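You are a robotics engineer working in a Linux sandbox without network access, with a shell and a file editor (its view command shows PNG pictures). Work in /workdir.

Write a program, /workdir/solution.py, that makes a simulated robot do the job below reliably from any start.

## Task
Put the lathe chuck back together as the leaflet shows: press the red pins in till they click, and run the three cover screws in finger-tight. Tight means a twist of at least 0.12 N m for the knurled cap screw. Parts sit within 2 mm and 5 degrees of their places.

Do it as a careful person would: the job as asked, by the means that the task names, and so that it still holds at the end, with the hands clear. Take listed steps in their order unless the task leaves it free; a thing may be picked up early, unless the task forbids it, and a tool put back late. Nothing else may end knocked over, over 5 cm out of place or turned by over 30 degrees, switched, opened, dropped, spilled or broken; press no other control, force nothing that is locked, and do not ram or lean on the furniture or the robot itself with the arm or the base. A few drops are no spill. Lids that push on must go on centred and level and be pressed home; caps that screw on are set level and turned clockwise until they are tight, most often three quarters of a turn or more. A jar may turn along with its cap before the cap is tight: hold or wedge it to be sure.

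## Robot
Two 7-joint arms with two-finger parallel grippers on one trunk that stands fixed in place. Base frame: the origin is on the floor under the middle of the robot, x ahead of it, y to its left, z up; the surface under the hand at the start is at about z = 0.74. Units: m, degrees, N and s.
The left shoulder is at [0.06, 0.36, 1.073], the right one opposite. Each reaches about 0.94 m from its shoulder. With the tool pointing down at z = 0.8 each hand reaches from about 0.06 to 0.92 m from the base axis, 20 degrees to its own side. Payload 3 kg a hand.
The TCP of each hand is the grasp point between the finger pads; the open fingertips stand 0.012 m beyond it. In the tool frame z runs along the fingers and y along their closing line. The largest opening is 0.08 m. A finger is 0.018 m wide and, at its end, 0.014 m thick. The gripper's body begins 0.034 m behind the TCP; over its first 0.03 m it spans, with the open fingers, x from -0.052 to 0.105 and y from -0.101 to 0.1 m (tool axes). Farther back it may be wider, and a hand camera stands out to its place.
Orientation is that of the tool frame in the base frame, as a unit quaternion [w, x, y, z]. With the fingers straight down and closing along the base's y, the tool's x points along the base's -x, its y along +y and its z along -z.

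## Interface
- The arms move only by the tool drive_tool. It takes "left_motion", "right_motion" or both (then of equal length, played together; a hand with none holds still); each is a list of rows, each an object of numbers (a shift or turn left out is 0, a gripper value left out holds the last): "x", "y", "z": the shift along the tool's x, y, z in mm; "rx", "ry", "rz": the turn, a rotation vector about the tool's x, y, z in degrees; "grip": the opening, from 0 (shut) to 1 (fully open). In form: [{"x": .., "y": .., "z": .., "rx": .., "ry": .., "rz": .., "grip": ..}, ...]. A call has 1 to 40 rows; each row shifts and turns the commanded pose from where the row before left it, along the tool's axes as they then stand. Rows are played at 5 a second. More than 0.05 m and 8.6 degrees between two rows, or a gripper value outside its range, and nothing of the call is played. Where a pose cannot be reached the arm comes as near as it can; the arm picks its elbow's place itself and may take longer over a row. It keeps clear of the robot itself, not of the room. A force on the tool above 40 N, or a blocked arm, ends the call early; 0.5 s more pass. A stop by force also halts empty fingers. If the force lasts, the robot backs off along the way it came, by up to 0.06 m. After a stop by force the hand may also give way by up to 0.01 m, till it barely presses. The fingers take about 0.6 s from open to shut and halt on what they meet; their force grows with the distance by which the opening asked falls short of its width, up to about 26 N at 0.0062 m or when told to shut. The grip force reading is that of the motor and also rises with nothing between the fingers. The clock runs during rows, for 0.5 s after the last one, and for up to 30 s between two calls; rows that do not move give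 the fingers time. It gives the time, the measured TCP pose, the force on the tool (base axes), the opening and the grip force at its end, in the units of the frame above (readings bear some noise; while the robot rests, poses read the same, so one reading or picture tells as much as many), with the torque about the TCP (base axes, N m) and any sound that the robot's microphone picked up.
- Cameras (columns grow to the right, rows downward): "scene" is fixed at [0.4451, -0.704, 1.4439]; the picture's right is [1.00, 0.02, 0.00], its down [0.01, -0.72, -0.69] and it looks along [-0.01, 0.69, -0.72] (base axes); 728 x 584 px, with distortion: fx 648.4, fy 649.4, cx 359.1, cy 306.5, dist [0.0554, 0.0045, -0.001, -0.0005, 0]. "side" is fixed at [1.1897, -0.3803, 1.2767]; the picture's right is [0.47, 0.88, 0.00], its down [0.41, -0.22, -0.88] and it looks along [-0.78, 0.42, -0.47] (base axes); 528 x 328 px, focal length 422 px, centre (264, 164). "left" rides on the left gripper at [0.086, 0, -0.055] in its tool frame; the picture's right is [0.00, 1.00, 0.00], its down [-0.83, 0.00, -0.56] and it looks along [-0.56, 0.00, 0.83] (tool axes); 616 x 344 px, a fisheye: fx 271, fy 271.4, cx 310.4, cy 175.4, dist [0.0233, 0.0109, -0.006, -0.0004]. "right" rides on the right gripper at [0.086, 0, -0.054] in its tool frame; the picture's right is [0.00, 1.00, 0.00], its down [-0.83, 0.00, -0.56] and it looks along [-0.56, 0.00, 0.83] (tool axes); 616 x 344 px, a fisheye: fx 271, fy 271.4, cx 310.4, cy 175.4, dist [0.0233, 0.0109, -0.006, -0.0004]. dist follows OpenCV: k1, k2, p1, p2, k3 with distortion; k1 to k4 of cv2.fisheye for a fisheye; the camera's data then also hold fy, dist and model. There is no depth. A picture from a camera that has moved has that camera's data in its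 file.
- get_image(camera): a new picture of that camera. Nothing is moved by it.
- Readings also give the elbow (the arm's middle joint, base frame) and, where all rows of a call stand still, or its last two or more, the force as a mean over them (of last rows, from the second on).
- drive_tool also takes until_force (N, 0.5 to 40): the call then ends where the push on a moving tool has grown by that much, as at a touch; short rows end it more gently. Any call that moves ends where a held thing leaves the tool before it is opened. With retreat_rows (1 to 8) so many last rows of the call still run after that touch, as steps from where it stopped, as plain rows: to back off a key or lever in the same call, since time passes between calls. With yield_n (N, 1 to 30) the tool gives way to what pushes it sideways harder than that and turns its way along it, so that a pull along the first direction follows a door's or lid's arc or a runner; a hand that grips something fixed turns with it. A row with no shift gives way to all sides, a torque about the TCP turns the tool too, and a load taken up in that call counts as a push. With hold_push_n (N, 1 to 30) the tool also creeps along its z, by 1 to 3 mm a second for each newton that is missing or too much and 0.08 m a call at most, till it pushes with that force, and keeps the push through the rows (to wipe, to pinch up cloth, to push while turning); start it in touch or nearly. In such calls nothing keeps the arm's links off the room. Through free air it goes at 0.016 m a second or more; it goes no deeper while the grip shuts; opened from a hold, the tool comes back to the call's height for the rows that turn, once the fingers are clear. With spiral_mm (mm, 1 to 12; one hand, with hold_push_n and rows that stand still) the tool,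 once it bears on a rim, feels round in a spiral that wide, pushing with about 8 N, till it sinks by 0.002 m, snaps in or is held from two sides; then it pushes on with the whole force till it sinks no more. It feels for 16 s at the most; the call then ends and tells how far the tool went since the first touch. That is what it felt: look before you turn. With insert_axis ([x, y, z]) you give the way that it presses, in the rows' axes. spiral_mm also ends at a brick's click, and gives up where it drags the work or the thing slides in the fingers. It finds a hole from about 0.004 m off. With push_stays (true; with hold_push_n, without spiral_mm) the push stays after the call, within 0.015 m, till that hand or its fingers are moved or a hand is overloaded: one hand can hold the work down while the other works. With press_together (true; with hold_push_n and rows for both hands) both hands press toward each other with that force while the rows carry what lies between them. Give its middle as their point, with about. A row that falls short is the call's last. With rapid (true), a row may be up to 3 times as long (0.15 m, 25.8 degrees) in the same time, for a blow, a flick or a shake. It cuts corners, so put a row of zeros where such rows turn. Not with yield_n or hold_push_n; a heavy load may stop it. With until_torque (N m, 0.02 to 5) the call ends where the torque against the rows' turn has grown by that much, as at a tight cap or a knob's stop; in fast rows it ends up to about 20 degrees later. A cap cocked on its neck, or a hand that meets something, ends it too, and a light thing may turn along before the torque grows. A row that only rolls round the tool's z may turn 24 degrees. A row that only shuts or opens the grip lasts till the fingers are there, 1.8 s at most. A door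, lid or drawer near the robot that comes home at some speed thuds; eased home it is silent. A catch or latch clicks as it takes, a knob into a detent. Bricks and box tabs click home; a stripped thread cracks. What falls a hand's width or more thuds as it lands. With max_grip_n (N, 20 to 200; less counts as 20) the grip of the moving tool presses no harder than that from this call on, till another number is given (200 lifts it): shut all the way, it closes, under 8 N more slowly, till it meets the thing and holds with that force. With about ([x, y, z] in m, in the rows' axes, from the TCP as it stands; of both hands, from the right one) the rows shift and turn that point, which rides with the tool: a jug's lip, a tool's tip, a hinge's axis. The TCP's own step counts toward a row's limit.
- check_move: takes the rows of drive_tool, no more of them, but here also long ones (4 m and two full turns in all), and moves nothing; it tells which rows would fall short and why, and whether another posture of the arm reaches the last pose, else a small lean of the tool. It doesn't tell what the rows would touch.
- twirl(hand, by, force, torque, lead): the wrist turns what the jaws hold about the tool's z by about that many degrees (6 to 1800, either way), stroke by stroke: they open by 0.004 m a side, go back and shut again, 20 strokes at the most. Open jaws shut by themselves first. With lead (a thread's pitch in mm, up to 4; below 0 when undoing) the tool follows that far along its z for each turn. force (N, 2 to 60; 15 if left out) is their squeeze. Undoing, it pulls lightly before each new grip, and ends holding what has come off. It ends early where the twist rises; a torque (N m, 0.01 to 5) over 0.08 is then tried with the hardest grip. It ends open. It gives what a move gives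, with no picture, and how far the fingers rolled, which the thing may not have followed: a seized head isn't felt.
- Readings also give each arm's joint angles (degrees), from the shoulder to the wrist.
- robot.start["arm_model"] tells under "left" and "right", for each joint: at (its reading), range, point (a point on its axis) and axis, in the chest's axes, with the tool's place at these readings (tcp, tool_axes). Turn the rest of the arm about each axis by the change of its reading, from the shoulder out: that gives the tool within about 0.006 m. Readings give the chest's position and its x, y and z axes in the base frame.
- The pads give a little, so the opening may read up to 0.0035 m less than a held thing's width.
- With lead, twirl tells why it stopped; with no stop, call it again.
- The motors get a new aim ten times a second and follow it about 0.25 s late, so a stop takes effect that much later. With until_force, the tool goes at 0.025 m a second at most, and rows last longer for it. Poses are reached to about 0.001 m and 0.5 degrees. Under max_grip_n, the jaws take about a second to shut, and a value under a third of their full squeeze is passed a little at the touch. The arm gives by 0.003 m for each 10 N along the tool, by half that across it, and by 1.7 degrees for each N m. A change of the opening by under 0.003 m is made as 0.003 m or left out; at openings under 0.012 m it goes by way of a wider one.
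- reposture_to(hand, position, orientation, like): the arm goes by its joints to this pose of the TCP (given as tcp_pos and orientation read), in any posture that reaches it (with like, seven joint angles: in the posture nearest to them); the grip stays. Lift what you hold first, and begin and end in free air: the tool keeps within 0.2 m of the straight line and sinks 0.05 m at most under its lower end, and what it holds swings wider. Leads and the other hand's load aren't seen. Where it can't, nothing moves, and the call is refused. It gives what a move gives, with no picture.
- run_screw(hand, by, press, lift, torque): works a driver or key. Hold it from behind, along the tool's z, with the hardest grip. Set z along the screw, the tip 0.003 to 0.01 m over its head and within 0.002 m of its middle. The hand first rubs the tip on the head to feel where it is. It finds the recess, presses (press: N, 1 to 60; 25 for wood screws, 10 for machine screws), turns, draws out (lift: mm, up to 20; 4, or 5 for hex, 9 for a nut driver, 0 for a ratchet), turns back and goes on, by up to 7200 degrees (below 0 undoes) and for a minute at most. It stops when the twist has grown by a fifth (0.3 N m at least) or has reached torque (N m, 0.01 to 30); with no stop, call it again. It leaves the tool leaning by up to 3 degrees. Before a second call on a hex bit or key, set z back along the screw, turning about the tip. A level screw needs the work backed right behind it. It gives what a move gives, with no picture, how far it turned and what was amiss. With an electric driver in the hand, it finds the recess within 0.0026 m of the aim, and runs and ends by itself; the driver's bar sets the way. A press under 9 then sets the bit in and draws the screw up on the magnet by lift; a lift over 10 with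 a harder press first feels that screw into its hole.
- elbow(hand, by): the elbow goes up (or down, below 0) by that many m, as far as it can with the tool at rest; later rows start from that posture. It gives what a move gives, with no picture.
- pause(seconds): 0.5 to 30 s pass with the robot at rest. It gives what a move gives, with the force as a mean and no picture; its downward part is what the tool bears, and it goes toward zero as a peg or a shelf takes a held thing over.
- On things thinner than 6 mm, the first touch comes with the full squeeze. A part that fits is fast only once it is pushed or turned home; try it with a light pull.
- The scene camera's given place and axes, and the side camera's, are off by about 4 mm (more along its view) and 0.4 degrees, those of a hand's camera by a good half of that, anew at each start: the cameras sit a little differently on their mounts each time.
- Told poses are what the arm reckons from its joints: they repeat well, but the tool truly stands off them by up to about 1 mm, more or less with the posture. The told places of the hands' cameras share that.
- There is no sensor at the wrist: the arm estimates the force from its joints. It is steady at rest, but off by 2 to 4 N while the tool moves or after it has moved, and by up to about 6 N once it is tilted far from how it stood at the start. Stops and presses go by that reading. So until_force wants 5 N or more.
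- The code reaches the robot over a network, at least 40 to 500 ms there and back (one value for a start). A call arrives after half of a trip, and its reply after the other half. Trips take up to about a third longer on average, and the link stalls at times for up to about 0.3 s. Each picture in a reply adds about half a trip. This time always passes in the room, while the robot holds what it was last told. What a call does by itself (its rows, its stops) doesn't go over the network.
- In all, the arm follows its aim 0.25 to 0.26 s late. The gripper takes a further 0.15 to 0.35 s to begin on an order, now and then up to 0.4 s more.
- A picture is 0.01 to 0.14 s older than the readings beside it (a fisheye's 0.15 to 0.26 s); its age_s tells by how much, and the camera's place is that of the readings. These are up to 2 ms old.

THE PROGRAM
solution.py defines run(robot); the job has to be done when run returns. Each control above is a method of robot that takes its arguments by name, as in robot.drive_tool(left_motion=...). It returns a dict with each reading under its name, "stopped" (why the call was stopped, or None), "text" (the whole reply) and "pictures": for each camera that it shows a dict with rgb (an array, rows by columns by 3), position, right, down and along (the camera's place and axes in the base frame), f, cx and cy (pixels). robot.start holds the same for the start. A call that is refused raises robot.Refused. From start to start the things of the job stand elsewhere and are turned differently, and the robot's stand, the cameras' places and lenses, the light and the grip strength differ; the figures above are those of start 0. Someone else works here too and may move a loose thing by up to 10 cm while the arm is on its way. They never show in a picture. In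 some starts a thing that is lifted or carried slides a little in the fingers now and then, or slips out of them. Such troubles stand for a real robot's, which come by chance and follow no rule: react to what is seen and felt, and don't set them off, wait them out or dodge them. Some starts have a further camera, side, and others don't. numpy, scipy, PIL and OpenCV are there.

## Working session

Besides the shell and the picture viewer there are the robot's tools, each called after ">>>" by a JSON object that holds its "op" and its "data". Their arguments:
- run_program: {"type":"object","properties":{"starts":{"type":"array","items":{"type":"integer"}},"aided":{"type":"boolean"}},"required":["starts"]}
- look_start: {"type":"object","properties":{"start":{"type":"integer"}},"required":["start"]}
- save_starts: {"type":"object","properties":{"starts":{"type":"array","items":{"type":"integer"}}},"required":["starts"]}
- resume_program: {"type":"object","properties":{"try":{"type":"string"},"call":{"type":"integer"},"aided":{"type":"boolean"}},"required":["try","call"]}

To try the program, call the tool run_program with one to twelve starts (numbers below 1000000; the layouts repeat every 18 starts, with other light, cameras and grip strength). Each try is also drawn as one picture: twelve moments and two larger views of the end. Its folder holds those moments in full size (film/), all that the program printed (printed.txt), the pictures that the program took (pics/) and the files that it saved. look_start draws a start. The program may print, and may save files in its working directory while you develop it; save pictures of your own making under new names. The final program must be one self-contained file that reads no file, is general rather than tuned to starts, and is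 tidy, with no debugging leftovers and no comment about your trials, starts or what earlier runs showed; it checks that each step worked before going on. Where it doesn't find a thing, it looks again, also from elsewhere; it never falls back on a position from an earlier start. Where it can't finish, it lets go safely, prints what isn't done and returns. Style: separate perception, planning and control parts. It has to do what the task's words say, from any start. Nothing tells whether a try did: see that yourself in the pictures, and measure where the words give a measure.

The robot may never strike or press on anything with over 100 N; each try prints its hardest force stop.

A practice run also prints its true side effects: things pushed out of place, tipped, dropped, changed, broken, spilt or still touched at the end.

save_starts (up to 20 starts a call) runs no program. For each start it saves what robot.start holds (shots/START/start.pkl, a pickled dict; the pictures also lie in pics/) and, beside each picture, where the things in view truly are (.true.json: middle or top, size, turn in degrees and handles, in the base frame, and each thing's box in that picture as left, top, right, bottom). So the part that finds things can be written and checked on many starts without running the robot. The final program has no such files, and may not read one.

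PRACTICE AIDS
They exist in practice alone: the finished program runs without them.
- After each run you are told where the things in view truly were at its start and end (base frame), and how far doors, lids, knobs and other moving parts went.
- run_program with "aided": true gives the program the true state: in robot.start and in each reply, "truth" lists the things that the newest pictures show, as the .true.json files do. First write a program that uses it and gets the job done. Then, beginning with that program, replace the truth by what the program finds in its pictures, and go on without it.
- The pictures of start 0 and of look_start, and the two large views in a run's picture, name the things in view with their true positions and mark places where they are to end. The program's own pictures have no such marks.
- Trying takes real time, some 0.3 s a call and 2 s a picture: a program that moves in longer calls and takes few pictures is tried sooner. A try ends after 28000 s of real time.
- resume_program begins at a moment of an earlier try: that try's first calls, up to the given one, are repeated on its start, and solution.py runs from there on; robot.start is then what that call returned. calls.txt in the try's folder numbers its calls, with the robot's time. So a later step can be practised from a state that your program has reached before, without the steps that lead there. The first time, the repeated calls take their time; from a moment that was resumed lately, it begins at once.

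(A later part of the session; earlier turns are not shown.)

```bash
cd /workdir && wc -l src/*.py && ls runs | tail -15 && cat src/i_job.py
```

```text
  133 src/a_geometry.py
  219 src/b_shapes.py
  136 src/c_fit.py
  288 src/d_scene.py
   75 src/e_close.py
  185 src/f_planning.py
  211 src/g_grasps.py
  161 src/h_control.py
  352 src/i_job.py
 1760 total
017_start0
018_start0
019_start0
020_start1
020_start11
020_start16
020_start17
020_start2
020_start3
020_start4
020_start5
020_start6
020_start7
020_start8
020_start9
# ======================================================================================================
# The job
# ======================================================================================================

class Job:
    ATTEMPTS = 6
    # Rounds of places for the left camera, mirrored for the right one: x, y, and the tool's yaw and pitch.
    OVERVIEWS = [[(420, 200, 180, 20), (660, 330, 180, 20)], [(600, 30, 180, 30), (430, 400, 180, 28)],
                 [(380, 10, 180, 15), (670, 220, 150, 22)]]

    def __init__(self, robot):
        link, self.scene = Link(robot), Scene()
        kinematics = {side: Kinematics(robot.start, side) for side in ("left", "right")}
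        self.planner = Planner(self.scene, [model.pivots[0] for model in kinematics.values()])
        self.left, self.right = self.arms = [Arm(link, self.planner, *item) for item in kinematics.items()]
        self.left.other, self.right.other = self.right, self.left
        self.seats = ([Seat(GEAR), Seat(RING)] + [Seat(shape, angle) for shape in (PINION, PIN) for angle in PIN_ANGLES]
                      + [Seat(COVER, SCREW_ANGLES[0])] + [Seat(SCREW, angle) for angle in SCREW_ANGLES])

    def run(self):
        for seat in self.seats:
            if not self.persist(seat):
                break
        self.clear_hands()
        for seat in self.seats:
            if not seat.done:
                print("Not done: the %s at %d degrees round the chuck." % (seat.shape.name, seat.angle))
        if all(seat.done for seat in self.seats):
            print("The chuck is together: the pins are pressed home and the screws are tight.")

    def persist(self, seat):
        """Fits one part, looking afresh and trying again after each setback."""
        for attempt in range(self.ATTEMPTS):
            try:
                if attempt:
                    self.clear_hands()
                if seat.part is None and (attempt or not self.scene.loose(seat.shape)):
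                    self.survey(seat.shape, rounds=1 + attempt // 2)
                self.fit(seat)
                return True
            except Setback as setback:
                print("Setback with the %s: %s." % (seat.shape.name, setback))
        return False

    def clear_hands(self):
        """Leaves tight places, lays down what the hands hold, and parks them."""
        for action in (self.back_out, self.empty_hand, Arm.park):
            for arm in sorted(self.arms, key=lambda arm: arm.load is not None):
                try:
                    action(arm)
                except Setback as setback:
                    print("Setback while clearing the hands: %s." % setback)

    @staticmethod
    def back_out(arm):
        if arm.load is None and arm.way_out and arm.opening > 2.5:
            arm.grip(min(arm.opening + 7, FULL_OPENING))
        arm.withdraw()

    def empty_hand(self, arm):
        if arm.load:
            arm.take_turn()
            self.set_down(arm)

    # ---- looking ----

    def survey(self, needed, rounds):
        """Looks over the table, from further places as long as the chuck or the part needed is missing."""
        wanted, views = Counter(seat.shape for seat in self.seats if seat.part is None), []
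        if self.scene.chuck is None:
            for arm in self.arms:
                if arm.tool[2, 3] < 1060:
                    arm.move(raised(arm.tool, 1070 - arm.tool[2, 3]))
        for done, spots in enumerate(self.OVERVIEWS, 1):
            for arm in sorted(self.arms, key=lambda arm: arm.parked):
                views += self.overview(arm, spots)
            read_scene(self.scene, views, wanted)
            if done >= rounds and self.scene.loose(needed) and self.scene.leaflet is not None:
                break
        if not self.scene.loose(needed):
            raise Setback("it is nowhere to be seen")
        for arm in sorted(self.arms, key=lambda arm: arm.parked):
            if arm.chuck is None:
                self.measure_chuck(arm)

    @staticmethod
    def overview(arm, spots):
        arm.take_turn()
        arm.grip(FULL_OPENING)
        views = []
        for x, y, yaw, pitch in spots:
            tool = downward(np.zeros(3), yaw * arm.sign, pitch)
            arm.travel(frame(origin=vector(x, y * arm.sign, 1145) - place(tool @ arm.mount)) @ tool)
            views.append(arm.look())
        if arm.mount_score < 0.65:
            fit = calibrate_mount(views)
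            if fit.score > arm.mount_score:
                arm.mount, arm.mount_score = fit
        for view in views:
            view.mount = arm.mount
        return views

    def measure_chuck(self, arm):
        """Each arm measures the chuck for itself, so that its own errors drop out."""
        views = arm.close_views(place(self.scene.chuck), (160, 200))
        fit = locate_chuck(self.scene.chuck, views, (0, 60) if arm.other.chuck is None else (0,))
        if fit.score < CHUCK.least_score:
            if arm.other.chuck is None:
                self.scene.chuck = None
            raise Setback("the chuck is not where it seemed to be")
        arm.chuck = self.scene.chuck = fit.pose

    def inspect(self, arm, part):
        views = arm.close_views(part.centre, (190, 240) if isinstance(part.shape, Disc) else (140, 180, 230), [part])
        if not locate(self.scene, part, views):
            self.scene.dismissed.append((part.shape, part.centre))
            raise Setback("it is not where it was seen")

    def check_hold(self, arm):
        """Looks at how the part sits in the fingers now."""
        shape, held = arm.load
        fit = locate_held(shape, arm.look(), held)
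        if fit.score < shape.least_score:
            raise Setback("it cannot be made out in the fingers")
        arm.load = shape, fit.pose

    # ---- fetching ----

    def fetch(self, seat):
        """Ends with a part for the seat in a hand, held the way it goes in; returns that arm."""
        part = self.scene.easiest(seat.shape)
        arm = self.left if part.centre[1] > (150 if seat.shape in (PIN, SCREW) else 0) else self.right
        try:
            for _ in range(4):
                self.inspect(arm, part)
                grasp = plan_grasp(self.planner, [arm, arm.other], part, seat)
                if grasp.arm is not arm:
                    arm = grasp.arm
                    self.inspect(arm, part)
                    grasp = plan_grasp(self.planner, [arm], part, seat)
                self.pick(grasp, part)
                if grasp.direct:
                    return self.hand_over(arm, seat) if seat.shape in (PIN, SCREW) else arm
                part = self.set_down(arm)
            raise Setback("it will not lie so that it can be taken")
        except Setback:
            self.scene.troubles.append(part.centre)
            raise

    def pick(self, grasp, part):
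        arm, hover = grasp.arm, raised(grasp.tool, HOVER)
        arm.grip(grasp.opening)
        arm.travel(hover)
        arm.settle(hover, 1.5)
        if not still_there(part, arm.look()):
            raise Setback("it has been moved")
        arm.way_out = [hover]
        if arm.feel(raised(grasp.tool, 10), 10, 5) > 3 or arm.feel(grasp.tool, 8, 2) > 1.6:
            raise Setback("the fingers met something on the way down")
        held = inverse(arm.tool) @ part.pose
        if not arm.close_on(grasp.width):
            raise Setback("the fingers closed to %.1f mm, which is not its width" % arm.opening)
        held[1, 3] -= apply(held, part.shape.head * Z)[1]
        arm.load = part.shape, held
        self.scene.parts.remove(part)
        arm.withdraw()

    def set_down(self, arm):
        """Lays the load on the table; returns it as a loose part."""
        tool = plan_set_down(self.planner, arm)
        arm.travel(raised(tool, HOVER))
        arm.way_out = [raised(tool, HOVER)]
        arm.feel(raised(tool, -1), 6)
        part = Part(arm.load[0], arm.tool @ arm.load[1])
        arm.release(min(arm.opening + 10, FULL_OPENING))
        arm.withdraw()
        self.scene.parts.append(part)
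        return part

    def hand_over(self, holder, seat):
        """The other hand takes the pin or screw by its head, so that it points along that hand's fingers."""
        taker, shape = holder.other, seat.shape
        offer, take = plan_meeting(self.planner, holder, place(seat.pose(self.scene.chuck)))
        holder.travel(offer)
        holder.settle(offer, 1.5)
        self.check_hold(holder)
        offered = holder.tool @ holder.load[1]
        taker.grip(shape.width + 8)
        taker.travel(offered @ take @ shift(z=-70))
        taker.way_out, holder.way_out = [taker.tool], [holder.tool @ shift(z=-50)]
        taker.move(offered @ take @ shift(z=-22), 15)
        offered = locate_offered(shape, taker.look(), offered).pose
        taker.move(offered @ take @ shift(z=-14))
        if taker.feel(offered @ take, 8, 2) > 1.6 or not taker.close_on(shape.width):
            raise Setback("the other hand did not get hold of it")
        held = inverse(taker.tool) @ offered @ take @ shift(z=HEAD_GRIP)
        held[1, 3] = 0
        holder.release(22)
        taker.load, taker.way_out = (shape, held), []
        holder.withdraw()
        taker.take_turn()
        return taker

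    # ---- fitting ----

    def fit(self, seat):
        if seat.part is None:
            seat.arm = self.fetch(seat)
            self.insert(seat.arm, seat)
        finish = {PINION: self.push_pinion, PIN: self.press_pin, COVER: self.check_cover, SCREW: self.run_screw_in}
        if seat.shape in finish:
            finish[seat.shape](seat.arm, seat)
        seat.done = True
        for arm in self.arms:
            arm.withdraw()

    def insert(self, arm, seat):
        """Lines the part up with its seat, feels it in as far as it goes freely, and lets go."""
        def tool(short):
            return seat.pose(arm.chuck, short) @ turn(Z, roll) @ inverse(arm.load[1])

        def short_of_let_go():
            return (place(tool(seat.let_go)) - place(arm.tool)) @ way

        if seat.shape is SCREW:
            yaw, stroke = plan_stroke(self.planner, arm, seat)
            roll = yaw_of(seat.pose(arm.chuck)) - yaw
        else:
            cost = placing_costs(self.planner, arm, seat, arm.load[1][None])[0]
            if not np.isfinite(cost).any():
                raise Setback("the hand cannot reach its place")
            roll = seat.rolls[cost.argmin()]
        way = unit(place(tool(0)) - place(tool(1)))
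        arm.travel(tool(seat.entry + 5))
        arm.way_out = [arm.tool, raised(arm.tool, 25)]
        self.check_hold(arm)
        arm.move(tool(seat.entry + 1))
        arm.settle(tool(seat.entry - 2))
        beyond = 0 if seat.shape is PINION else 2
        arm.feel(tool(seat.let_go - beyond), 8, 2.5)
        if short_of_let_go() > 1.8:
            arm.search(way, 10, 4)
            arm.feel(tool(seat.let_go - beyond), 8, 2.5)
        if short_of_let_go() > 1.8:
            raise Setback("it stuck %.1f mm short of its place" % short_of_let_go())
        if seat.shape is SCREW:
            self.start_thread(arm, stroke)
        arm.release(seat.release_opening)
        seat.part = Part(seat.shape, seat.pose(self.scene.chuck), fitted=True)
        self.scene.parts.append(seat.part)

    def unseat(self, seat, reason):
        self.scene.parts.remove(seat.part)
        seat.part = None
        raise Setback(reason)

    def come_to(self, arm, pose, opening):
        """Brings the fingers to a pose at the chuck, from close by or from anywhere."""
        if arm.way_out:
            arm.move(pose, 10)
            arm.grip(opening)
        else:
            arm.take_turn()
            arm.grip(opening)
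            arm.travel(raised(pose, 25))
        arm.way_out = [pose, raised(pose, 25)]
        arm.settle(pose, 1.2)

    def push_pinion(self, arm, seat):
        """Pushes the pinion home with the side of the shut fingers."""
        def tool(short):
            return downward(place(seat.pose(arm.chuck, short + PAD_HALF)) + 5.5 * Z, yaw)

        yaws = yaw_of(arm.chuck) + seat.angle + np.array([0, 180])
        yaw = yaws[np.abs(wrap(yaws - yaw_of(arm.tool))).argmin()]
        self.come_to(arm, tool(seat.let_go + 5), 0)
        short = arm.feel(tool(-2), 14, 2) - 2
        if short > 1.8:
            raise Setback("it stands %.1f mm out of its bore" % short)

    def head_height(self, arm, seat):
        """Feels with the shut fingertips how far the head of a pin or screw stands above where it is to end."""
        top = place(seat.pose(arm.chuck)) + (FINGERTIP - seat.shape.back) * Z
        return arm.feel(downward(top - 4 * Z, yaw_of(arm.tool)), 7, 1.5) - 4

    def press_pin(self, arm, seat):
        top = place(seat.pose(arm.chuck)) + (FINGERTIP - PIN.back) * Z
        above = downward(top + (seat.let_go + 4) * Z, yaw_of(arm.tool) if arm.way_out else 180)
        self.come_to(arm, above, 0)
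        for force, step in ((33, 1.0), (38, 2.0), (39, 4.0)):
            arm.drive(arm.rows_to(downward(top - 16 * Z, yaw_of(above)), step), until_force=force)
            arm.move(above)
            height = self.head_height(arm, seat)
            if height < -2.5:
                self.unseat(seat, "it is not in its hole")
            if height < 1.6:
                return
            arm.move(above)
        raise Setback("it stands %.1f mm proud" % height)

    def check_cover(self, arm, seat):
        arm.withdraw()
        home = seat.pose(arm.chuck)
        fit = locate_disc(seat.part, arm.close_views(place(home), (170, 210), [seat.part]))
        error = difference(home, fit.pose)
        log("NOTE cover", error)

    def start_thread(self, arm, stroke):
        """The first stroke, about the screw's own axis however it sits in the fingers."""
        axis, angles = place(arm.tool @ arm.load[1]), np.arange(8, stroke + 1, 8)
        arm.drive(arm.rows_through(upright(axis - vector(z=angles * SCREW_PITCH / 360), -angles)
                                   @ frame(origin=-axis) @ arm.tool), until_torque=0.3)

    def run_screw_in(self, arm, seat):
        """Turns the screw in, stroke by stroke, until it resists a slow twist; then feels that its head is down."""
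        yaw, stroke = plan_stroke(self.planner, arm, seat)
        home, row = place(seat.pose(arm.chuck)) + HEAD_GRIP * Z, {"rz": 24, "z": 24 * SCREW_PITCH / 360}
        if not arm.way_out:
            self.come_to(arm, downward(home + seat.let_go * Z, yaw), seat.release_opening)
        out = seat.let_go - stroke * SCREW_PITCH / 360
        for _ in range(int(np.ceil(3000 / stroke))):
            self.regrip(arm, seat, downward(home + max(out, 0.5) * Z, yaw))
            stopped = arm.drive([row] * (stroke // 24), until_torque=0.3)
            out -= stroke * SCREW_PITCH / 360
            if stopped or out < -0.5:
                self.regrip(arm, seat, downward(home + max(out, 0.5) * Z, yaw))
                if arm.drive([{"rz": 6}] * min(stroke // 6, 10), until_torque=0.15):
                    break
        else:
            raise Setback("it does not get tight")
        arm.release(seat.release_opening)
        self.come_to(arm, downward(home + (FINGERTIP + seat.let_go) * Z, yaw_of(arm.tool)), 0)
        height = self.head_height(arm, seat)
        log("NOTE screw height", height, out)
        if height > 1.6:
            raise Setback("it is tight with its head %.1f mm up" % height)

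    def regrip(self, arm, seat, pose):
        """Opens the fingers, swings back to the pose and shuts them on the screw's head."""
        arm.release(seat.release_opening)
        back = (yaw_of(pose) - yaw_of(arm.tool) + 30) % 360 - 30
        count = int(np.ceil(abs(back) / 24))
        if count:
            arm.drive([{"rz": float(-back / count)}] * count)
        arm.way_out = [raised(pose, 35)]
        arm.settle(pose, 1.0)
        if not arm.close_on(SCREW.width):
            self.unseat(seat, "it is not in its hole")


def run(robot):
    Job(robot).run()
```

```bash
cd /workdir && cat src/h_control.py && cat dev/tail.py
```

```text
# ======================================================================================================
# Control: one arm's moves, grip and camera
# ======================================================================================================

class Link:
    """The robot, and its latest readings."""

    def __init__(self, robot):
        self.robot, self.reply = robot, robot.start

    def call(self, tool, **arguments):
        try:
            self.reply = getattr(self.robot, tool)(**arguments)
        except self.robot.Refused as refusal:
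            raise NoWay("the robot refused a move: %s" % refusal) from refusal
        return self.reply


class Arm:
    def __init__(self, link, planner, side, kinematics):
        self.link, self.planner, self.side, self.kinematics = link, planner, side, kinematics
        self.sign, self.other, self.parked = 1 if side == "left" else -1, None, False
        self.mount, self.mount_score = CAMERA_MOUNT, 0.0
        self.chuck = None  # the chuck's pose by this arm's own reckoning
        self.load = None  # (shape, pose in the tool's frame) of what it holds
        self.way_out = []  # poses through which it can leave the tight place it is in

    def reading(self, name):
        return np.array(self.link.reply["%s_%s" % (self.side, name)], float)

    @property
    def tool(self):
        w, x, y, z = self.reading("orientation")
        return frame(Rotation.from_quat([x, y, z, w]).as_matrix(), 1000 * self.reading("tcp_pos"))

    @property
    def joints(self):
        return self.reading("joint angles")

    @property
    def opening(self):
        return 1000 * float(self.reading("width"))

    def look(self):
        picture = self.link.robot.get_image(camera=self.side)["pictures"][self.side]
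        return View(picture, self.tool, self.mount, self.opening)

    def call(self, tool, **arguments):
        """Runs one of the robot's moves, and tells why it was stopped, if it was."""
        self.parked = False
        stopped = self.link.call(tool, **arguments)["stopped"]
        if self.load and self.opening < 2.5:
            shape, self.load = self.load[0], None
            raise Setback("the %s slipped out of the fingers" % shape.name)
        return stopped

    def drive(self, rows, **options):
        return self.call("drive_tool", **{self.side + "_motion": rows}, **options)

    def grip(self, opening):
        if opening == 0 or abs(opening - self.opening) > 1.5:
            self.drive([{"grip": float(np.clip(opening / FULL_OPENING, 0, 1))}])

    def close_on(self, width):
        """Shuts the fingers, and tells whether they hold something of this width, or of any if it is None."""
        self.grip(0)
        return self.opening > 2.5 if width is None else -3.2 < self.opening - width < 1

    def release(self, opening):
        self.load = None
        self.grip(opening)

    def rows_through(self, poses):
        steps = [difference(a, b) for a, b in zip([self.tool] + list(poses), poses)]
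        return [dict(zip(("x", "y", "z", "rx", "ry", "rz"), map(float, step))) for step in steps]

    def rows_to(self, goal, step):
        change = difference(self.tool, goal)
        count = int(np.clip(np.ceil(max(np.linalg.norm(change[:3]) / step, np.linalg.norm(change[3:]) / 8)), 1, 39))
        return self.rows_through(self.tool @ motion(change * np.linspace(0, 1, count + 1)[1:, None])) + [{}]

    def move(self, goal, step=25.0):
        """A straight move through free air."""
        stopped = self.drive(self.rows_to(goal, step))
        if stopped:
            raise Setback("a move of the %s hand was stopped: %s" % (self.side, stopped))

    def settle(self, goal, within=0.8):
        """Moves to a goal nearby and works off what error is left."""
        for gain in (1, 0.7, 0.7):
            error = difference(self.tool, goal)
            if np.linalg.norm(error[:3]) < within and np.linalg.norm(error[3:]) < 0.7 * within:
                break
            self.move(self.tool @ motion(gain * error), 15)

    def feel(self, goal, force, step=3.0):
        """Moves towards the goal until it meets this force; tells how far short of the goal it ended."""
        way, short = unit(place(goal) - place(self.tool)), np.inf
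        for _ in range(4):
            stopped = self.drive(self.rows_to(goal, step), until_force=force)
            before, short = short, float((place(goal) - place(self.tool)) @ way)
            if not stopped or short < 1 or before - short < 0.8:
                break
        return short

    def search(self, way, force, width):
        """Presses along a direction of the base frame and feels round in a spiral for the hole."""
        self.drive([{}] * 4, hold_push_n=force, spiral_mm=width, insert_axis=list(map(float, way @ self.tool[:3, :3])))

    def withdraw(self):
        while self.way_out:
            self.move(self.way_out.pop(0), 15)

    def reposture(self, pose, joints):
        x, y, z, w = map(float, Rotation.from_matrix(pose[:3, :3]).as_quat())
        stopped = self.call("reposture_to", hand=self.side, position=list(map(float, place(pose) / 1000)),
                            orientation=[w, x, y, z], like=list(map(float, joints)))
        if stopped:
            raise Setback("a move of the %s hand was stopped: %s" % (self.side, stopped))

    def travel(self, goal):
        """Goes to a pose by a planned route, and by another one if the robot refuses that."""
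        refused = []
        while len(refused) < 8:
            stops, leg = self.planner.route(self, goal, refused), np.zeros((2, 7))
            try:
                for pose, joints in stops:
                    if joints is not None:
                        leg = np.array([self.joints, joints])
                        self.reposture(pose, joints)
                    elif np.abs(difference(self.tool, pose)).max() > 3:
                        self.move(pose)
                return
            except NoWay:
                refused.append(leg)
        raise NoWay("the robot refuses every way for the %s hand" % self.side)

    def park(self):
        if not self.parked:
            self.travel(downward(vector(400, 470 * self.sign, 1050), 180))
            self.parked = True

    def take_turn(self):
        """Has the other hand make room; if this one hems it in, this one leaves first."""
        try:
            self.other.park()
        except NoWay:
            self.park()
            self.other.park()

    def close_views(self, target, distances, ignore=()):
        """Two pictures of a place from different sides."""
        self.take_turn()
        self.grip(FULL_OPENING)
        views = []
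        for _ in range(2):
            self.travel(self.planner.viewpoint(self, target, views, distances, ignore))
            views.append(self.look())
        return views




# ---- development hooks (not in the final program) ----
import pickle as _pk, time as _time, traceback as _tb
_REC={'views':[],'fits':[]}; _LOG=[]; _DEPTH=[0]; _LINK=[None]
np.set_printoptions(precision=2,suppress=True,linewidth=200)
def log(*a):
    t=_LINK[0].reply.get('time',0) if _LINK[0] else 0
    _LOG.append('%6.1f '%t+' '.join(str(round(float(x),2)) if isinstance(x,(float,np.floating)) else str(x) for x in a))
def _flush():
    open('log.txt','w').write('\n'.join(_LOG)+'\n'); _pk.dump(_REC,open('rec.pkl','wb'))
_N=[0]
_call=Link.call
def _lcall(self,tool,**kw):
    _LINK[0]=self; _N[0]+=1
    try: r=_call(self,tool,**kw)
    except Setback as e: log('#%d'%_N[0],'REFUSED',tool,kw if tool!='drive_tool' else '',e); raise
    side=kw.get('hand') or ('left' if 'left_motion' in kw else 'right'); rows=kw.get(side+'_motion',[])
    opt={k:v for k,v in kw.items() if k not in ('left_motion','right_motion','hand','position','orientation','like','insert_axis')}
    import re
    extra=[re.sub(r'stopped in row (\d+) \(\w+ hand\): the (force on the tool changed|torque).*',r'STOP\1',l)[:200] for l in r['text'].split('\n') if l and not l.startswith(('left_','right_','time','chest','left joints','right joints','stops so far'))]
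    log(' #%d'%_N[0],side[0],'J' if tool!='drive_tool' else 'g' if 'grip' in rows[0] else 'm%d'%len(rows),np.round(1000*np.array(r[side+'_tcp_pos']),1),'F',np.round(r[side+'_force'],1),'w',1000*r[side+'_width'],np.round(r[side+'_joint angles']).astype(int) if tool!='drive_tool' else 'j7 %d'%r[side+'_joint angles'][6],' '.join('%s=%s'%(k[-6:],v) for k,v in opt.items()),' | '.join(extra))
    return r
Link.call=_lcall
_View=View.__init__
def _vinit(self,picture,tool,mount,opening):
    _View(self,picture,tool,mount,opening); _N[0]+=1; self.id=len(_REC['views'])
    _REC['views'].append(dict(call=_N[0],tool=tool,opening=opening,told=np.array([picture[k] for k in ('right','down','along','position')])))
View.__init__=_vinit
def _wrapfit(fn):
    def f(shape,views,guess,spread,*a,**k):
        _DEPTH[0]+=1
        try: r=fn(shape,views,guess,spread,*a,**k)
        finally: _DEPTH[0]-=1
        if _DEPTH[0]==0:
            g=np.array(guess); one=g if g.ndim==2 else None
            _REC['fits'].append(dict(fn=fn.__name__,shape=shape.name,views=[(v.id,v.tool,v.mount,v.opening) for v in views],guess=g,spread=spread,a=a,k=k,pose=r.pose,score=r.score))
            log('FIT%d'%(len(_REC['fits'])-1),shape.name,'pics',[_REC['views'][v.id]['call'] for v in views],'at',place(r.pose),'axis',axis_of(r.pose),'score',r.score,'moved' if one is not None else '',difference(one,r.pose) if one is not None else '')
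        return r
    return f
fit_shape=_wrapfit(fit_shape); best_fit=_wrapfit(best_fit)
_sb=Setback.__init__
def _sbinit(self,*a): _sb(self,*a); log('SETBACK',*a)
Setback.__init__=_sbinit
_run=run
def run(robot):
    t=_time.process_time()
    try: _run(robot)
    except Exception: log(_tb.format_exc()); print(_tb.format_exc()[-900:])
    finally:
        _flush(); print('cpu %.0f'%(_time.process_time()-t),'calls',_N[0],'pics',len(_REC['views'])); print('\n'.join(l[:150] for l in _LOG if 'NOTE' in l)[-300:])
```

```bash
cd /workdir && cat src/b_shapes.py src/e_close.py
```

```text
# ======================================================================================================
# Known shapes
# ======================================================================================================

# A tint is the way a surface stands out from its surroundings, in (log red/green, log blue/green, log light).
ANY, RED, GREEN, ORANGE, BEIGE, DARK, STEEL = range(7)
TINTS = np.array([[0, 0, 0], [2, 0, 0], [-2.5, -2.5, 0], [2.5, -2.5, 0], [0, -7, 0], [0, 0, -2.5], [5, -5, 0]])

# Points along edges. An edge with a drop tops a wall, whose foot is the outline where the wall faces the eye.
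Edges = namedtuple("Edges", "point tangent outward drop inside outside")


def joined(pieces):
    return Edges(*map(np.concatenate, zip(*pieces)))


def chosen(edges, keep):
    return Edges(*(field[keep] for field in edges))


def edges_at(point, tangent, outward, inside=ANY, outside=ANY, drop=0.0):
    ones = np.ones(len(point), int)
    return Edges(point, tangent * ones[:, None], outward * ones[:, None], drop * ones, inside * ones, outside * ones)


def line_edges(start, end, outward, count, inside, drop=0.0):
    start, end = np.asarray(start, float), np.asarray(end, float)
    along = (np.arange(count)[:, None] + 0.5) / count
    return edges_at(start + along * (end - start), unit(end - start), outward, inside, drop=drop)


def circle_edges(centre, radius, inside=ANY, drop=0.0, hole=False, count=None):
    count = count or int(np.clip(2.5 * radius, 16, 72))
    radial = heading(360 * (np.arange(count) + 0.5) / count)
    return edges_at(centre + radius * radial, np.cross(Z, radial), -radial if hole else radial, inside, drop=drop)


class Shape:
    """A solid of revolution about z, given by the corners (z, radius, tint of the face that follows),
    with further edges of its own. `blank` tells where on it no edge is to be looked for, and `least_score` how well
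    it has to fit a picture to be believed."""

    def __init__(self, name, profile=(), extra=(), blank=None, least_score=0.22):
        self.name, self.extra, self.blank, self.least_score = name, list(extra), blank, least_score
        corners = np.array(profile, float).reshape(-1, 3)
        self.z, self.r, self.tint = corners[:, 0], corners[:, 1], corners[:-1, 2].astype(int)
        self.rims = [circle_edges(z * Z, r) for z, r in zip(self.z, self.r) if r > 0]

    @property
    def skin(self):
        """Points all over the shape."""
        return np.vstack([edges.point[::2] for edges in self.rims + self.extra])

    def first_hit(self, eye, targets):
        """How far along the way from the eye to each target the solid is met (1 at the target), and its tint."""
        rise = np.where(np.diff(self.z) == 0, 1e-3, np.diff(self.z))
        slope, way = np.diff(self.r) / rise, (targets - eye)[:, None, :]
        r_eye, r_way = self.r[:-1] + slope * (eye[2] - self.z[:-1]), slope * way[..., 2]
        a = way[..., 0] ** 2 + way[..., 1] ** 2 - r_way ** 2
        b = way[..., 0] * eye[0] + way[..., 1] * eye[1] - r_eye * r_way
        square = b ** 2 - a * (eye[0] ** 2 + eye[1] ** 2 - r_eye ** 2)
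        t = (-b + np.array([-1, 1])[:, None, None] * np.sqrt(np.abs(square))) / (a + 1e-12)
        share = (eye[2] + t * way[..., 2] - self.z[:-1]) / rise
        t = np.where((square > 0) & (share >= 0) & (share <= 1) & (t > 0), t, np.inf).min(0)
        return t.min(1), np.where(np.isfinite(t.min(1)), self.tint[t.argmin(1)], ANY)

    def flanks(self, eye):
        """The lines along which the eye grazes the round faces."""
        out, bearing = np.hypot(eye[0], eye[1]) + 1e-9, np.degrees(np.arctan2(eye[1], eye[0]))
        for z0, z1, r0, r1 in zip(self.z, self.z[1:], self.r, self.r[1:]):
            cosine = (r0 + (r1 - r0) * (eye[2] - z0) / (z1 - z0)) / out if abs(z1 - z0) > 3 else 1
            for side in (-1, 1) if abs(cosine) < 1 else ():
                radial = heading(bearing + side * np.degrees(np.arccos(cosine)))
                yield line_edges(z0 * Z + r0 * radial, z1 * Z + r1 * radial, radial, 6, ANY)

    def outline(self, eye):
        """The edges that an eye at this place in the shape's frame sees, with the tints on both sides."""
        pieces = [e._replace(point=e.point - Z * (e.drop * (((eye - e.point) * e.outward).sum(1) > 0))[:, None])
                  for e in self.extra]
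        if not self.rims:
            return joined(pieces)
        own = joined(self.rims + list(self.flanks(eye)))
        if self.blank:
            own = chosen(own, ~self.blank(own.point))
        across = unit(np.cross(own.point - eye, own.tangent))
        own = own._replace(outward=across, inside=self.first_hit(eye, own.point - 0.4 * across)[1],
                           outside=self.first_hit(eye, own.point + 0.4 * across)[1])
        edges = joined([own] + pieces)
        hidden_by = (1 - self.first_hit(eye, edges.point)[0]) * np.linalg.norm(edges.point - eye, axis=1)
        return chosen(edges, hidden_by < 0.6)

    def distance(self, points):
        """The distance from points in the shape's frame to a stack of cylinders that holds it."""
        return np.min([tube_distance(points, min(z0, z1), max(z0, z1), max(r0, r1))
                       for z0, z1, r0, r1 in zip(self.z, self.z[1:], self.r, self.r[1:]) if z1 > z0 + 3], 0)


class Rod(Shape):
    """A pin, screw or pinion: z runs from its thick end to the end that goes in first.
    `head` is the z of the thick part's middle, `shank` the width of the thin part."""

    def __init__(self, name, profile, head, shank=None, **more):
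        super().__init__(name, profile, **more)
        self.back, self.tip, self.radius = self.z.min(), self.z.max(), self.r.max()
        self.head, self.shank, self.width = head, shank, 2 * self.radius
        self.middle = (self.back + self.tip) / 2


class Disc(Shape):
    """The gear, ring or cover, with z up from its underside. It is held by its hub, which is `width` across, with the
    TCP at grip_height, and its underside comes to rest at seat, measured up from the chuck's rim."""

    def __init__(self, name, profile, width, grip_height, seat, **more):
        super().__init__(name, profile, **more)
        self.width, self.grip_height, self.seat, self.head = width, grip_height, seat, grip_height - 8
        self.back, self.tip, self.middle = 0.0, self.z.max(), self.z.max() / 2
        self.radius = level_distance(self.skin, 0).max()

    def distance(self, points):
        return np.minimum(super().distance(points), tube_distance(points, 0, 8, self.radius))


TABLE = 740.0
RIM_HEIGHT, PLATE_HEIGHT = 70.0, 10.0
PLATE_TOP, CAVITY_FLOOR = PLATE_HEIGHT - RIM_HEIGHT, -36.0
RIM_RADIUS, CAVITY_RADIUS, PLATE_RADIUS, HOLE_CIRCLE = 69.3, 50.6, 97.5, 60.0
PIN_ANGLES, SCREW_ANGLES = (0, 120, 240), (60, 180, 300)
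BORE_DEPTH, PINION_HOME, EAR_TOP, SCREW_PITCH = 16.0, 72.0, 5.0, 1.5
BLOCK_SIZE, BLOCK_STEPS = (157.0, 210.0), (10.0, 18.0)
CRADLE_PLACES, CRADLE_HEIGHT, RAIL_HEIGHT = (-65, 0, 65), 21.0, 16.3
BLOCK_HOLES = vector(*combinations((13, 58.5), CRADLE_PLACES, BLOCK_STEPS[1]))
LEAFLET_SIZE = (193.0, 420.0, 265.0)


def under_ear(points):
    bearing = wrap(np.degrees(np.arctan2(points[:, 1], points[:, 0])), 120)
    return (np.abs(bearing) < 16) & (np.hypot(points[:, 0], points[:, 1]) > 45)


def ear_edges():
    for angle in PIN_ANGLES:
        out, side, top = heading(angle), heading(angle + 90), 7.7 * Z
        yield circle_edges(HOLE_CIRCLE * out + top, 5.5, GREEN, drop=4.2, hole=True, count=20)
        yield line_edges(69.3 * out - 3 * side + top, 69.3 * out + 3 * side + top, out, 3, GREEN, drop=4.2)
        for sign in (-1, 1):
            yield line_edges(53 * out + sign * 12.2 * side + top, 63 * out + sign * 10 * side + top, sign * side,
                             5, GREEN, drop=4.2)


def block_edges():
    (x, y), (low, high) = np.array(BLOCK_SIZE) / 2, BLOCK_STEPS
    yield line_edges((-x, -y, low), (-x, y, low), -X, 24, BEIGE, low)
    yield line_edges((x, -y, high), (x, y, high), X, 24, BEIGE, high)
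    for sign in (-1, 1):
        yield line_edges((-x, sign * y, low), (0, sign * y, low), sign * Y, 10, BEIGE, low)
        yield line_edges((0, sign * y, high), (x, sign * y, high), sign * Y, 10, BEIGE, high)
    for hole in BLOCK_HOLES:
        yield circle_edges(hole, 5 if hole[0] > 30 else 3.3, DARK, count=8)


def leaflet_edges():
    x, y, height = LEAFLET_SIZE[0] / 2, LEAFLET_SIZE[1] / 2, LEAFLET_SIZE[2]
    yield line_edges((-x, -y, 0), (-x, y, 0), -X, 30, STEEL)
    for sign in (-1, 1):
        yield line_edges((-x, sign * y, 0), (-x / 2, sign * y, height / 2), sign * Y, 15, STEEL)


PIN = Rod("red pin", [(-10.7, 0, RED), (-10.7, 5.8, RED), (0, 6.15, RED), (0, 2.85, STEEL), (9.8, 2.85, STEEL),
                      (9.8, 0, ANY)], head=-5.4, shank=6)
SCREW = Rod("screw", [(-9.9, 0, DARK), (-9.9, 7.95, DARK), (0, 8.1, DARK), (0, 4.65, DARK), (12.8, 4.0, DARK),
                      (12.8, 0, ANY)], head=-5, shank=8, extra=[circle_edges(-9.9 * Z, 4.2, DARK, count=12)])
PINION = Rod("pinion", [(0.3, 0, STEEL), (0.3, 8.8, STEEL), (9, 8.8, STEEL), (9, 4.7, STEEL), (18, 4.7, STEEL),
                        (18, 8.9, STEEL), (27, 8.95, DARK), (46.3, 5.45, DARK), (46.3, 0, ANY)], head=13.5,
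             least_score=0.14)
GEAR = Disc("scroll gear", [(1, 20.1, DARK), (1.7, 49.65, DARK), (8.8, 49.25, DARK), (10.9, 25.85, DARK),
                            (23.9, 25.6, DARK), (23.7, 20.4, DARK), (1, 20.1, ANY)],
            width=52, grip_height=27, seat=-36.0)
RING = Disc("thrust ring", [(0.5, 20.45, ORANGE), (0.7, 25.8, ORANGE), (8.3, 25.6, ORANGE), (8.2, 20.45, ORANGE),
                            (0.5, 20.45, ANY)], width=52, grip_height=13.5, seat=-12.0)
COVER = Disc("cover", [(1.4, 14.65, GREEN), (3.6, 52.2, GREEN), (7.9, 51.4, GREEN), (8.3, 26.9, GREEN),
                       (19.6, 26.85, GREEN), (19.7, 15.15, GREEN), (1.4, 14.65, ANY)],
             width=54, grip_height=23, seat=-2.5, extra=ear_edges(), blank=under_ear)
CHUCK = Shape("chuck", [(PLATE_TOP - PLATE_HEIGHT, PLATE_RADIUS, DARK), (PLATE_TOP, PLATE_RADIUS, DARK),
                        (PLATE_TOP, RIM_RADIUS, STEEL), (0, RIM_RADIUS, STEEL), (-0.9, CAVITY_RADIUS, STEEL),
                        (CAVITY_FLOOR, CAVITY_RADIUS, STEEL), (CAVITY_FLOOR, 0, ANY)],
              extra=[circle_edges(HOLE_CIRCLE * heading(angle), radius, DARK)
                     for angles, radius in ((PIN_ANGLES, 3.75), (SCREW_ANGLES, 5.25)) for angle in angles],
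              blank=lambda points: (points[:, 2] < -30) & (np.hypot(points[:, 0], points[:, 1]) < RIM_RADIUS + 1))
BLOCK = Shape("block", extra=block_edges())
LEAFLET = Shape("leaflet", extra=leaflet_edges())

# The hand camera in the tool's frame, as drawn; each one sits a little off it.
CAMERA_MOUNT = shift(85.7, 0, -54.3) @ turn(Y, -34.27) @ turn(Z, 90)
FINGERTIP, PAD_BACK, PAD_HALF, PAD_THICKNESS, FINGER_THICKNESS, FULL_OPENING = 12.0, -6.0, 9.0, 10.0, 14.5, 80.0
PAD_LOOK = (8.35, -4.8, 9.25, 9.65)


def finger_boxes(opening):
    """The fingers as boxes (low corner, high corner) in the tool's frame."""
    steps = np.array([[(-PAD_HALF, 0, PAD_BACK), (PAD_HALF, FINGER_THICKNESS, FINGERTIP)],
                      [(-10, 9, -15), (10, 21, PAD_BACK)], [(-11, 12, -34), (11, 28, -15)]]) + opening / 2 * Y
    return np.concatenate([steps, np.sort(steps * [1, -1, 1], axis=1)])


def pad_shape(opening, mount):
    """The edges of the dark finger pads, in the frame of a camera with this mount."""
    front, back, tip, thickness = PAD_LOOK
    pieces = []
    for sign in (-1, 1):
        inner, outer = sign * (opening / 2 + 3), sign * (opening / 2 + thickness)
        pieces += [line_edges((front, outer, back + 1), (front, outer, tip - 1), sign * Y, 10, DARK),
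                   line_edges((2 - PAD_HALF, outer, back), (front - 2, outer, back), sign * Y, 10, DARK),
                   line_edges((front, inner, tip), (front, outer - sign, tip), Z, 8, DARK)]
    edges, to_camera = joined(pieces), inverse(mount)
    return Shape("pads", extra=[edges._replace(point=apply(to_camera, edges.point),
                                               tangent=edges.tangent @ to_camera[:3, :3].T,
                                               outward=edges.outward @ to_camera[:3, :3].T)])


# ======================================================================================================
# Perception: close looks at single things
# ======================================================================================================

def settled(scene, shape, pose):
    """A fitted pose, laid level if it is nearly so, and not sunk into what is under it."""
    if isinstance(shape, Disc):
        rest = scene.support(place(pose)[None])[0]
        flat = angle_between(axis_of(pose), Z) < 2.5
        return upright(vector(*pose[:2, 3], max(pose[2, 3], rest)), yaw_of(pose)) if flat else pose
    head, rise = apply(pose, shape.head * Z), 90 - angle_between(axis_of(pose), Z)
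    rest = scene.support(head[None])[0] + shape.radius
    if scene.block is not None and level_distance(apply(cradles(scene.block), shape.head * Z), head).min() < 6:
        rest = TABLE + CRADLE_HEIGHT
    if abs(rise) < 9 and head[2] < rest + 3:
        head[2], rise = np.clip(head[2], rest, rest + 0.8), 0
    return lying(head, yaw_of(pose, 2), rise) @ shift(z=-shape.head)


def locate_rod(scene, part, views):
    """Finds the head first, then tries every way in which the rod may point from there."""
    shape, spread, head = part.shape, (4, 4, 4, 15, 15, 0.01), part.shape.head
    seen = vector(*part.centre[:2], scene.support(part.centre[None])[0] + shape.radius)
    spots = seen + np.vstack([np.zeros(3), 5 * heading(np.arange(0, 360, 60)), 9.5 * heading(np.arange(30, 360, 60))])
    spot, yaw = combinations(range(len(spots)), range(0, 360, 36))
    guesses = np.concatenate([lying(spots[spot], yaw + 14 * spot) @ shift(z=-head), [part.pose]])
    rough = best_fit(shape, views, guesses, spread, 6, shift(z=head))
    yaw, rise = combinations(range(0, 360, 20), (0, 30, -25, 55))
    guesses = lying(apply(rough.pose, head * Z), np.r_[yaw, 0], np.r_[rise, 90]) @ shift(z=-head)
    return best_fit(shape, views, np.concatenate([guesses, [rough.pose]]), spread, 3.5, shift(z=head))


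def locate_disc(part, views):
    nudges = np.vstack([np.zeros(3), 6 * heading(np.arange(0, 360, 60))])
    nudge, yaw = combinations(range(len(nudges)), range(0, 120, 10) if part.shape is COVER else [0])
    return best_fit(part.shape, views, part.pose @ upright(nudges[nudge], yaw), (4, 4, 3, 3, 3, 5), 6)


def locate(scene, part, views):
    """Brings a part's pose, and the block's if that is in view, up to date; tells whether the part is there."""
    if scene.block is not None and level_distance(part.centre, place(scene.block)) < BLOCK_SIZE[1]:
        fit = fit_shape(BLOCK, views, scene.block, (3, 3, 0.01, 0.01, 0.01, 1.5))
        if fit.score > BLOCK.least_score:
            scene.block = fit.pose
    fit = locate_disc(part, views) if isinstance(part.shape, Disc) else locate_rod(scene, part, views)
    if fit.score > part.shape.least_score:
        part.pose = settled(scene, part.shape, fit.pose)
    return fit.score > part.shape.least_score


def still_there(part, view):
    fit = fit_shape(part.shape, [view], part.pose, np.full(6, 1.5), (4, 2, 1.2), shift(z=part.shape.middle))
    moved = np.linalg.norm(apply(fit.pose, part.shape.middle * Z) - part.centre)
    return fit.score > 0.75 * part.shape.least_score and moved < 2.5


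def locate_chuck(guess, views, turns):
    return best_fit(CHUCK, views, guess @ turn(Z, turns), (3, 3, 3, 0.01, 0.01, 2), reach=4)


def locate_offered(shape, view, guess):
    """The pose of a pin or screw that the other hand holds out."""
    return fit_shape(shape, [view], guess, (0.8, 0.8, 0.8, 2.5, 2.5, 0.01), (5, 3, 2, 1.5, 1.2), shift(z=shape.head))


def locate_held(shape, view, held):
    """The pose of a part in the tool's frame: where it was taken, unless it has plainly slid between the pads."""
    view, pads = view.from_tool(), shift(z=FINGERTIP / 2)
    kept = fit_shape(shape, [view], held, (0.5, 0.3, 0.5, 1, 1.5, 1.5), (4, 2.5, 1.5, 1.2), inverse(held) @ pads)
    across, down, tip = combinations((-3.5, 0, 3.5), (-3.5, 0, 3.5, 7), (-24, -12, 0, 12, 24))
    guesses = pads @ shift(across, 0, down) @ turn(Y, tip) @ inverse(pads) @ held
    slid = best_fit(shape, [view], guesses, (2, 0.3, 2, 1, 7, 2), 4, inverse(held) @ pads)
    return slid if slid.score > 1.1 * kept.score else kept
```

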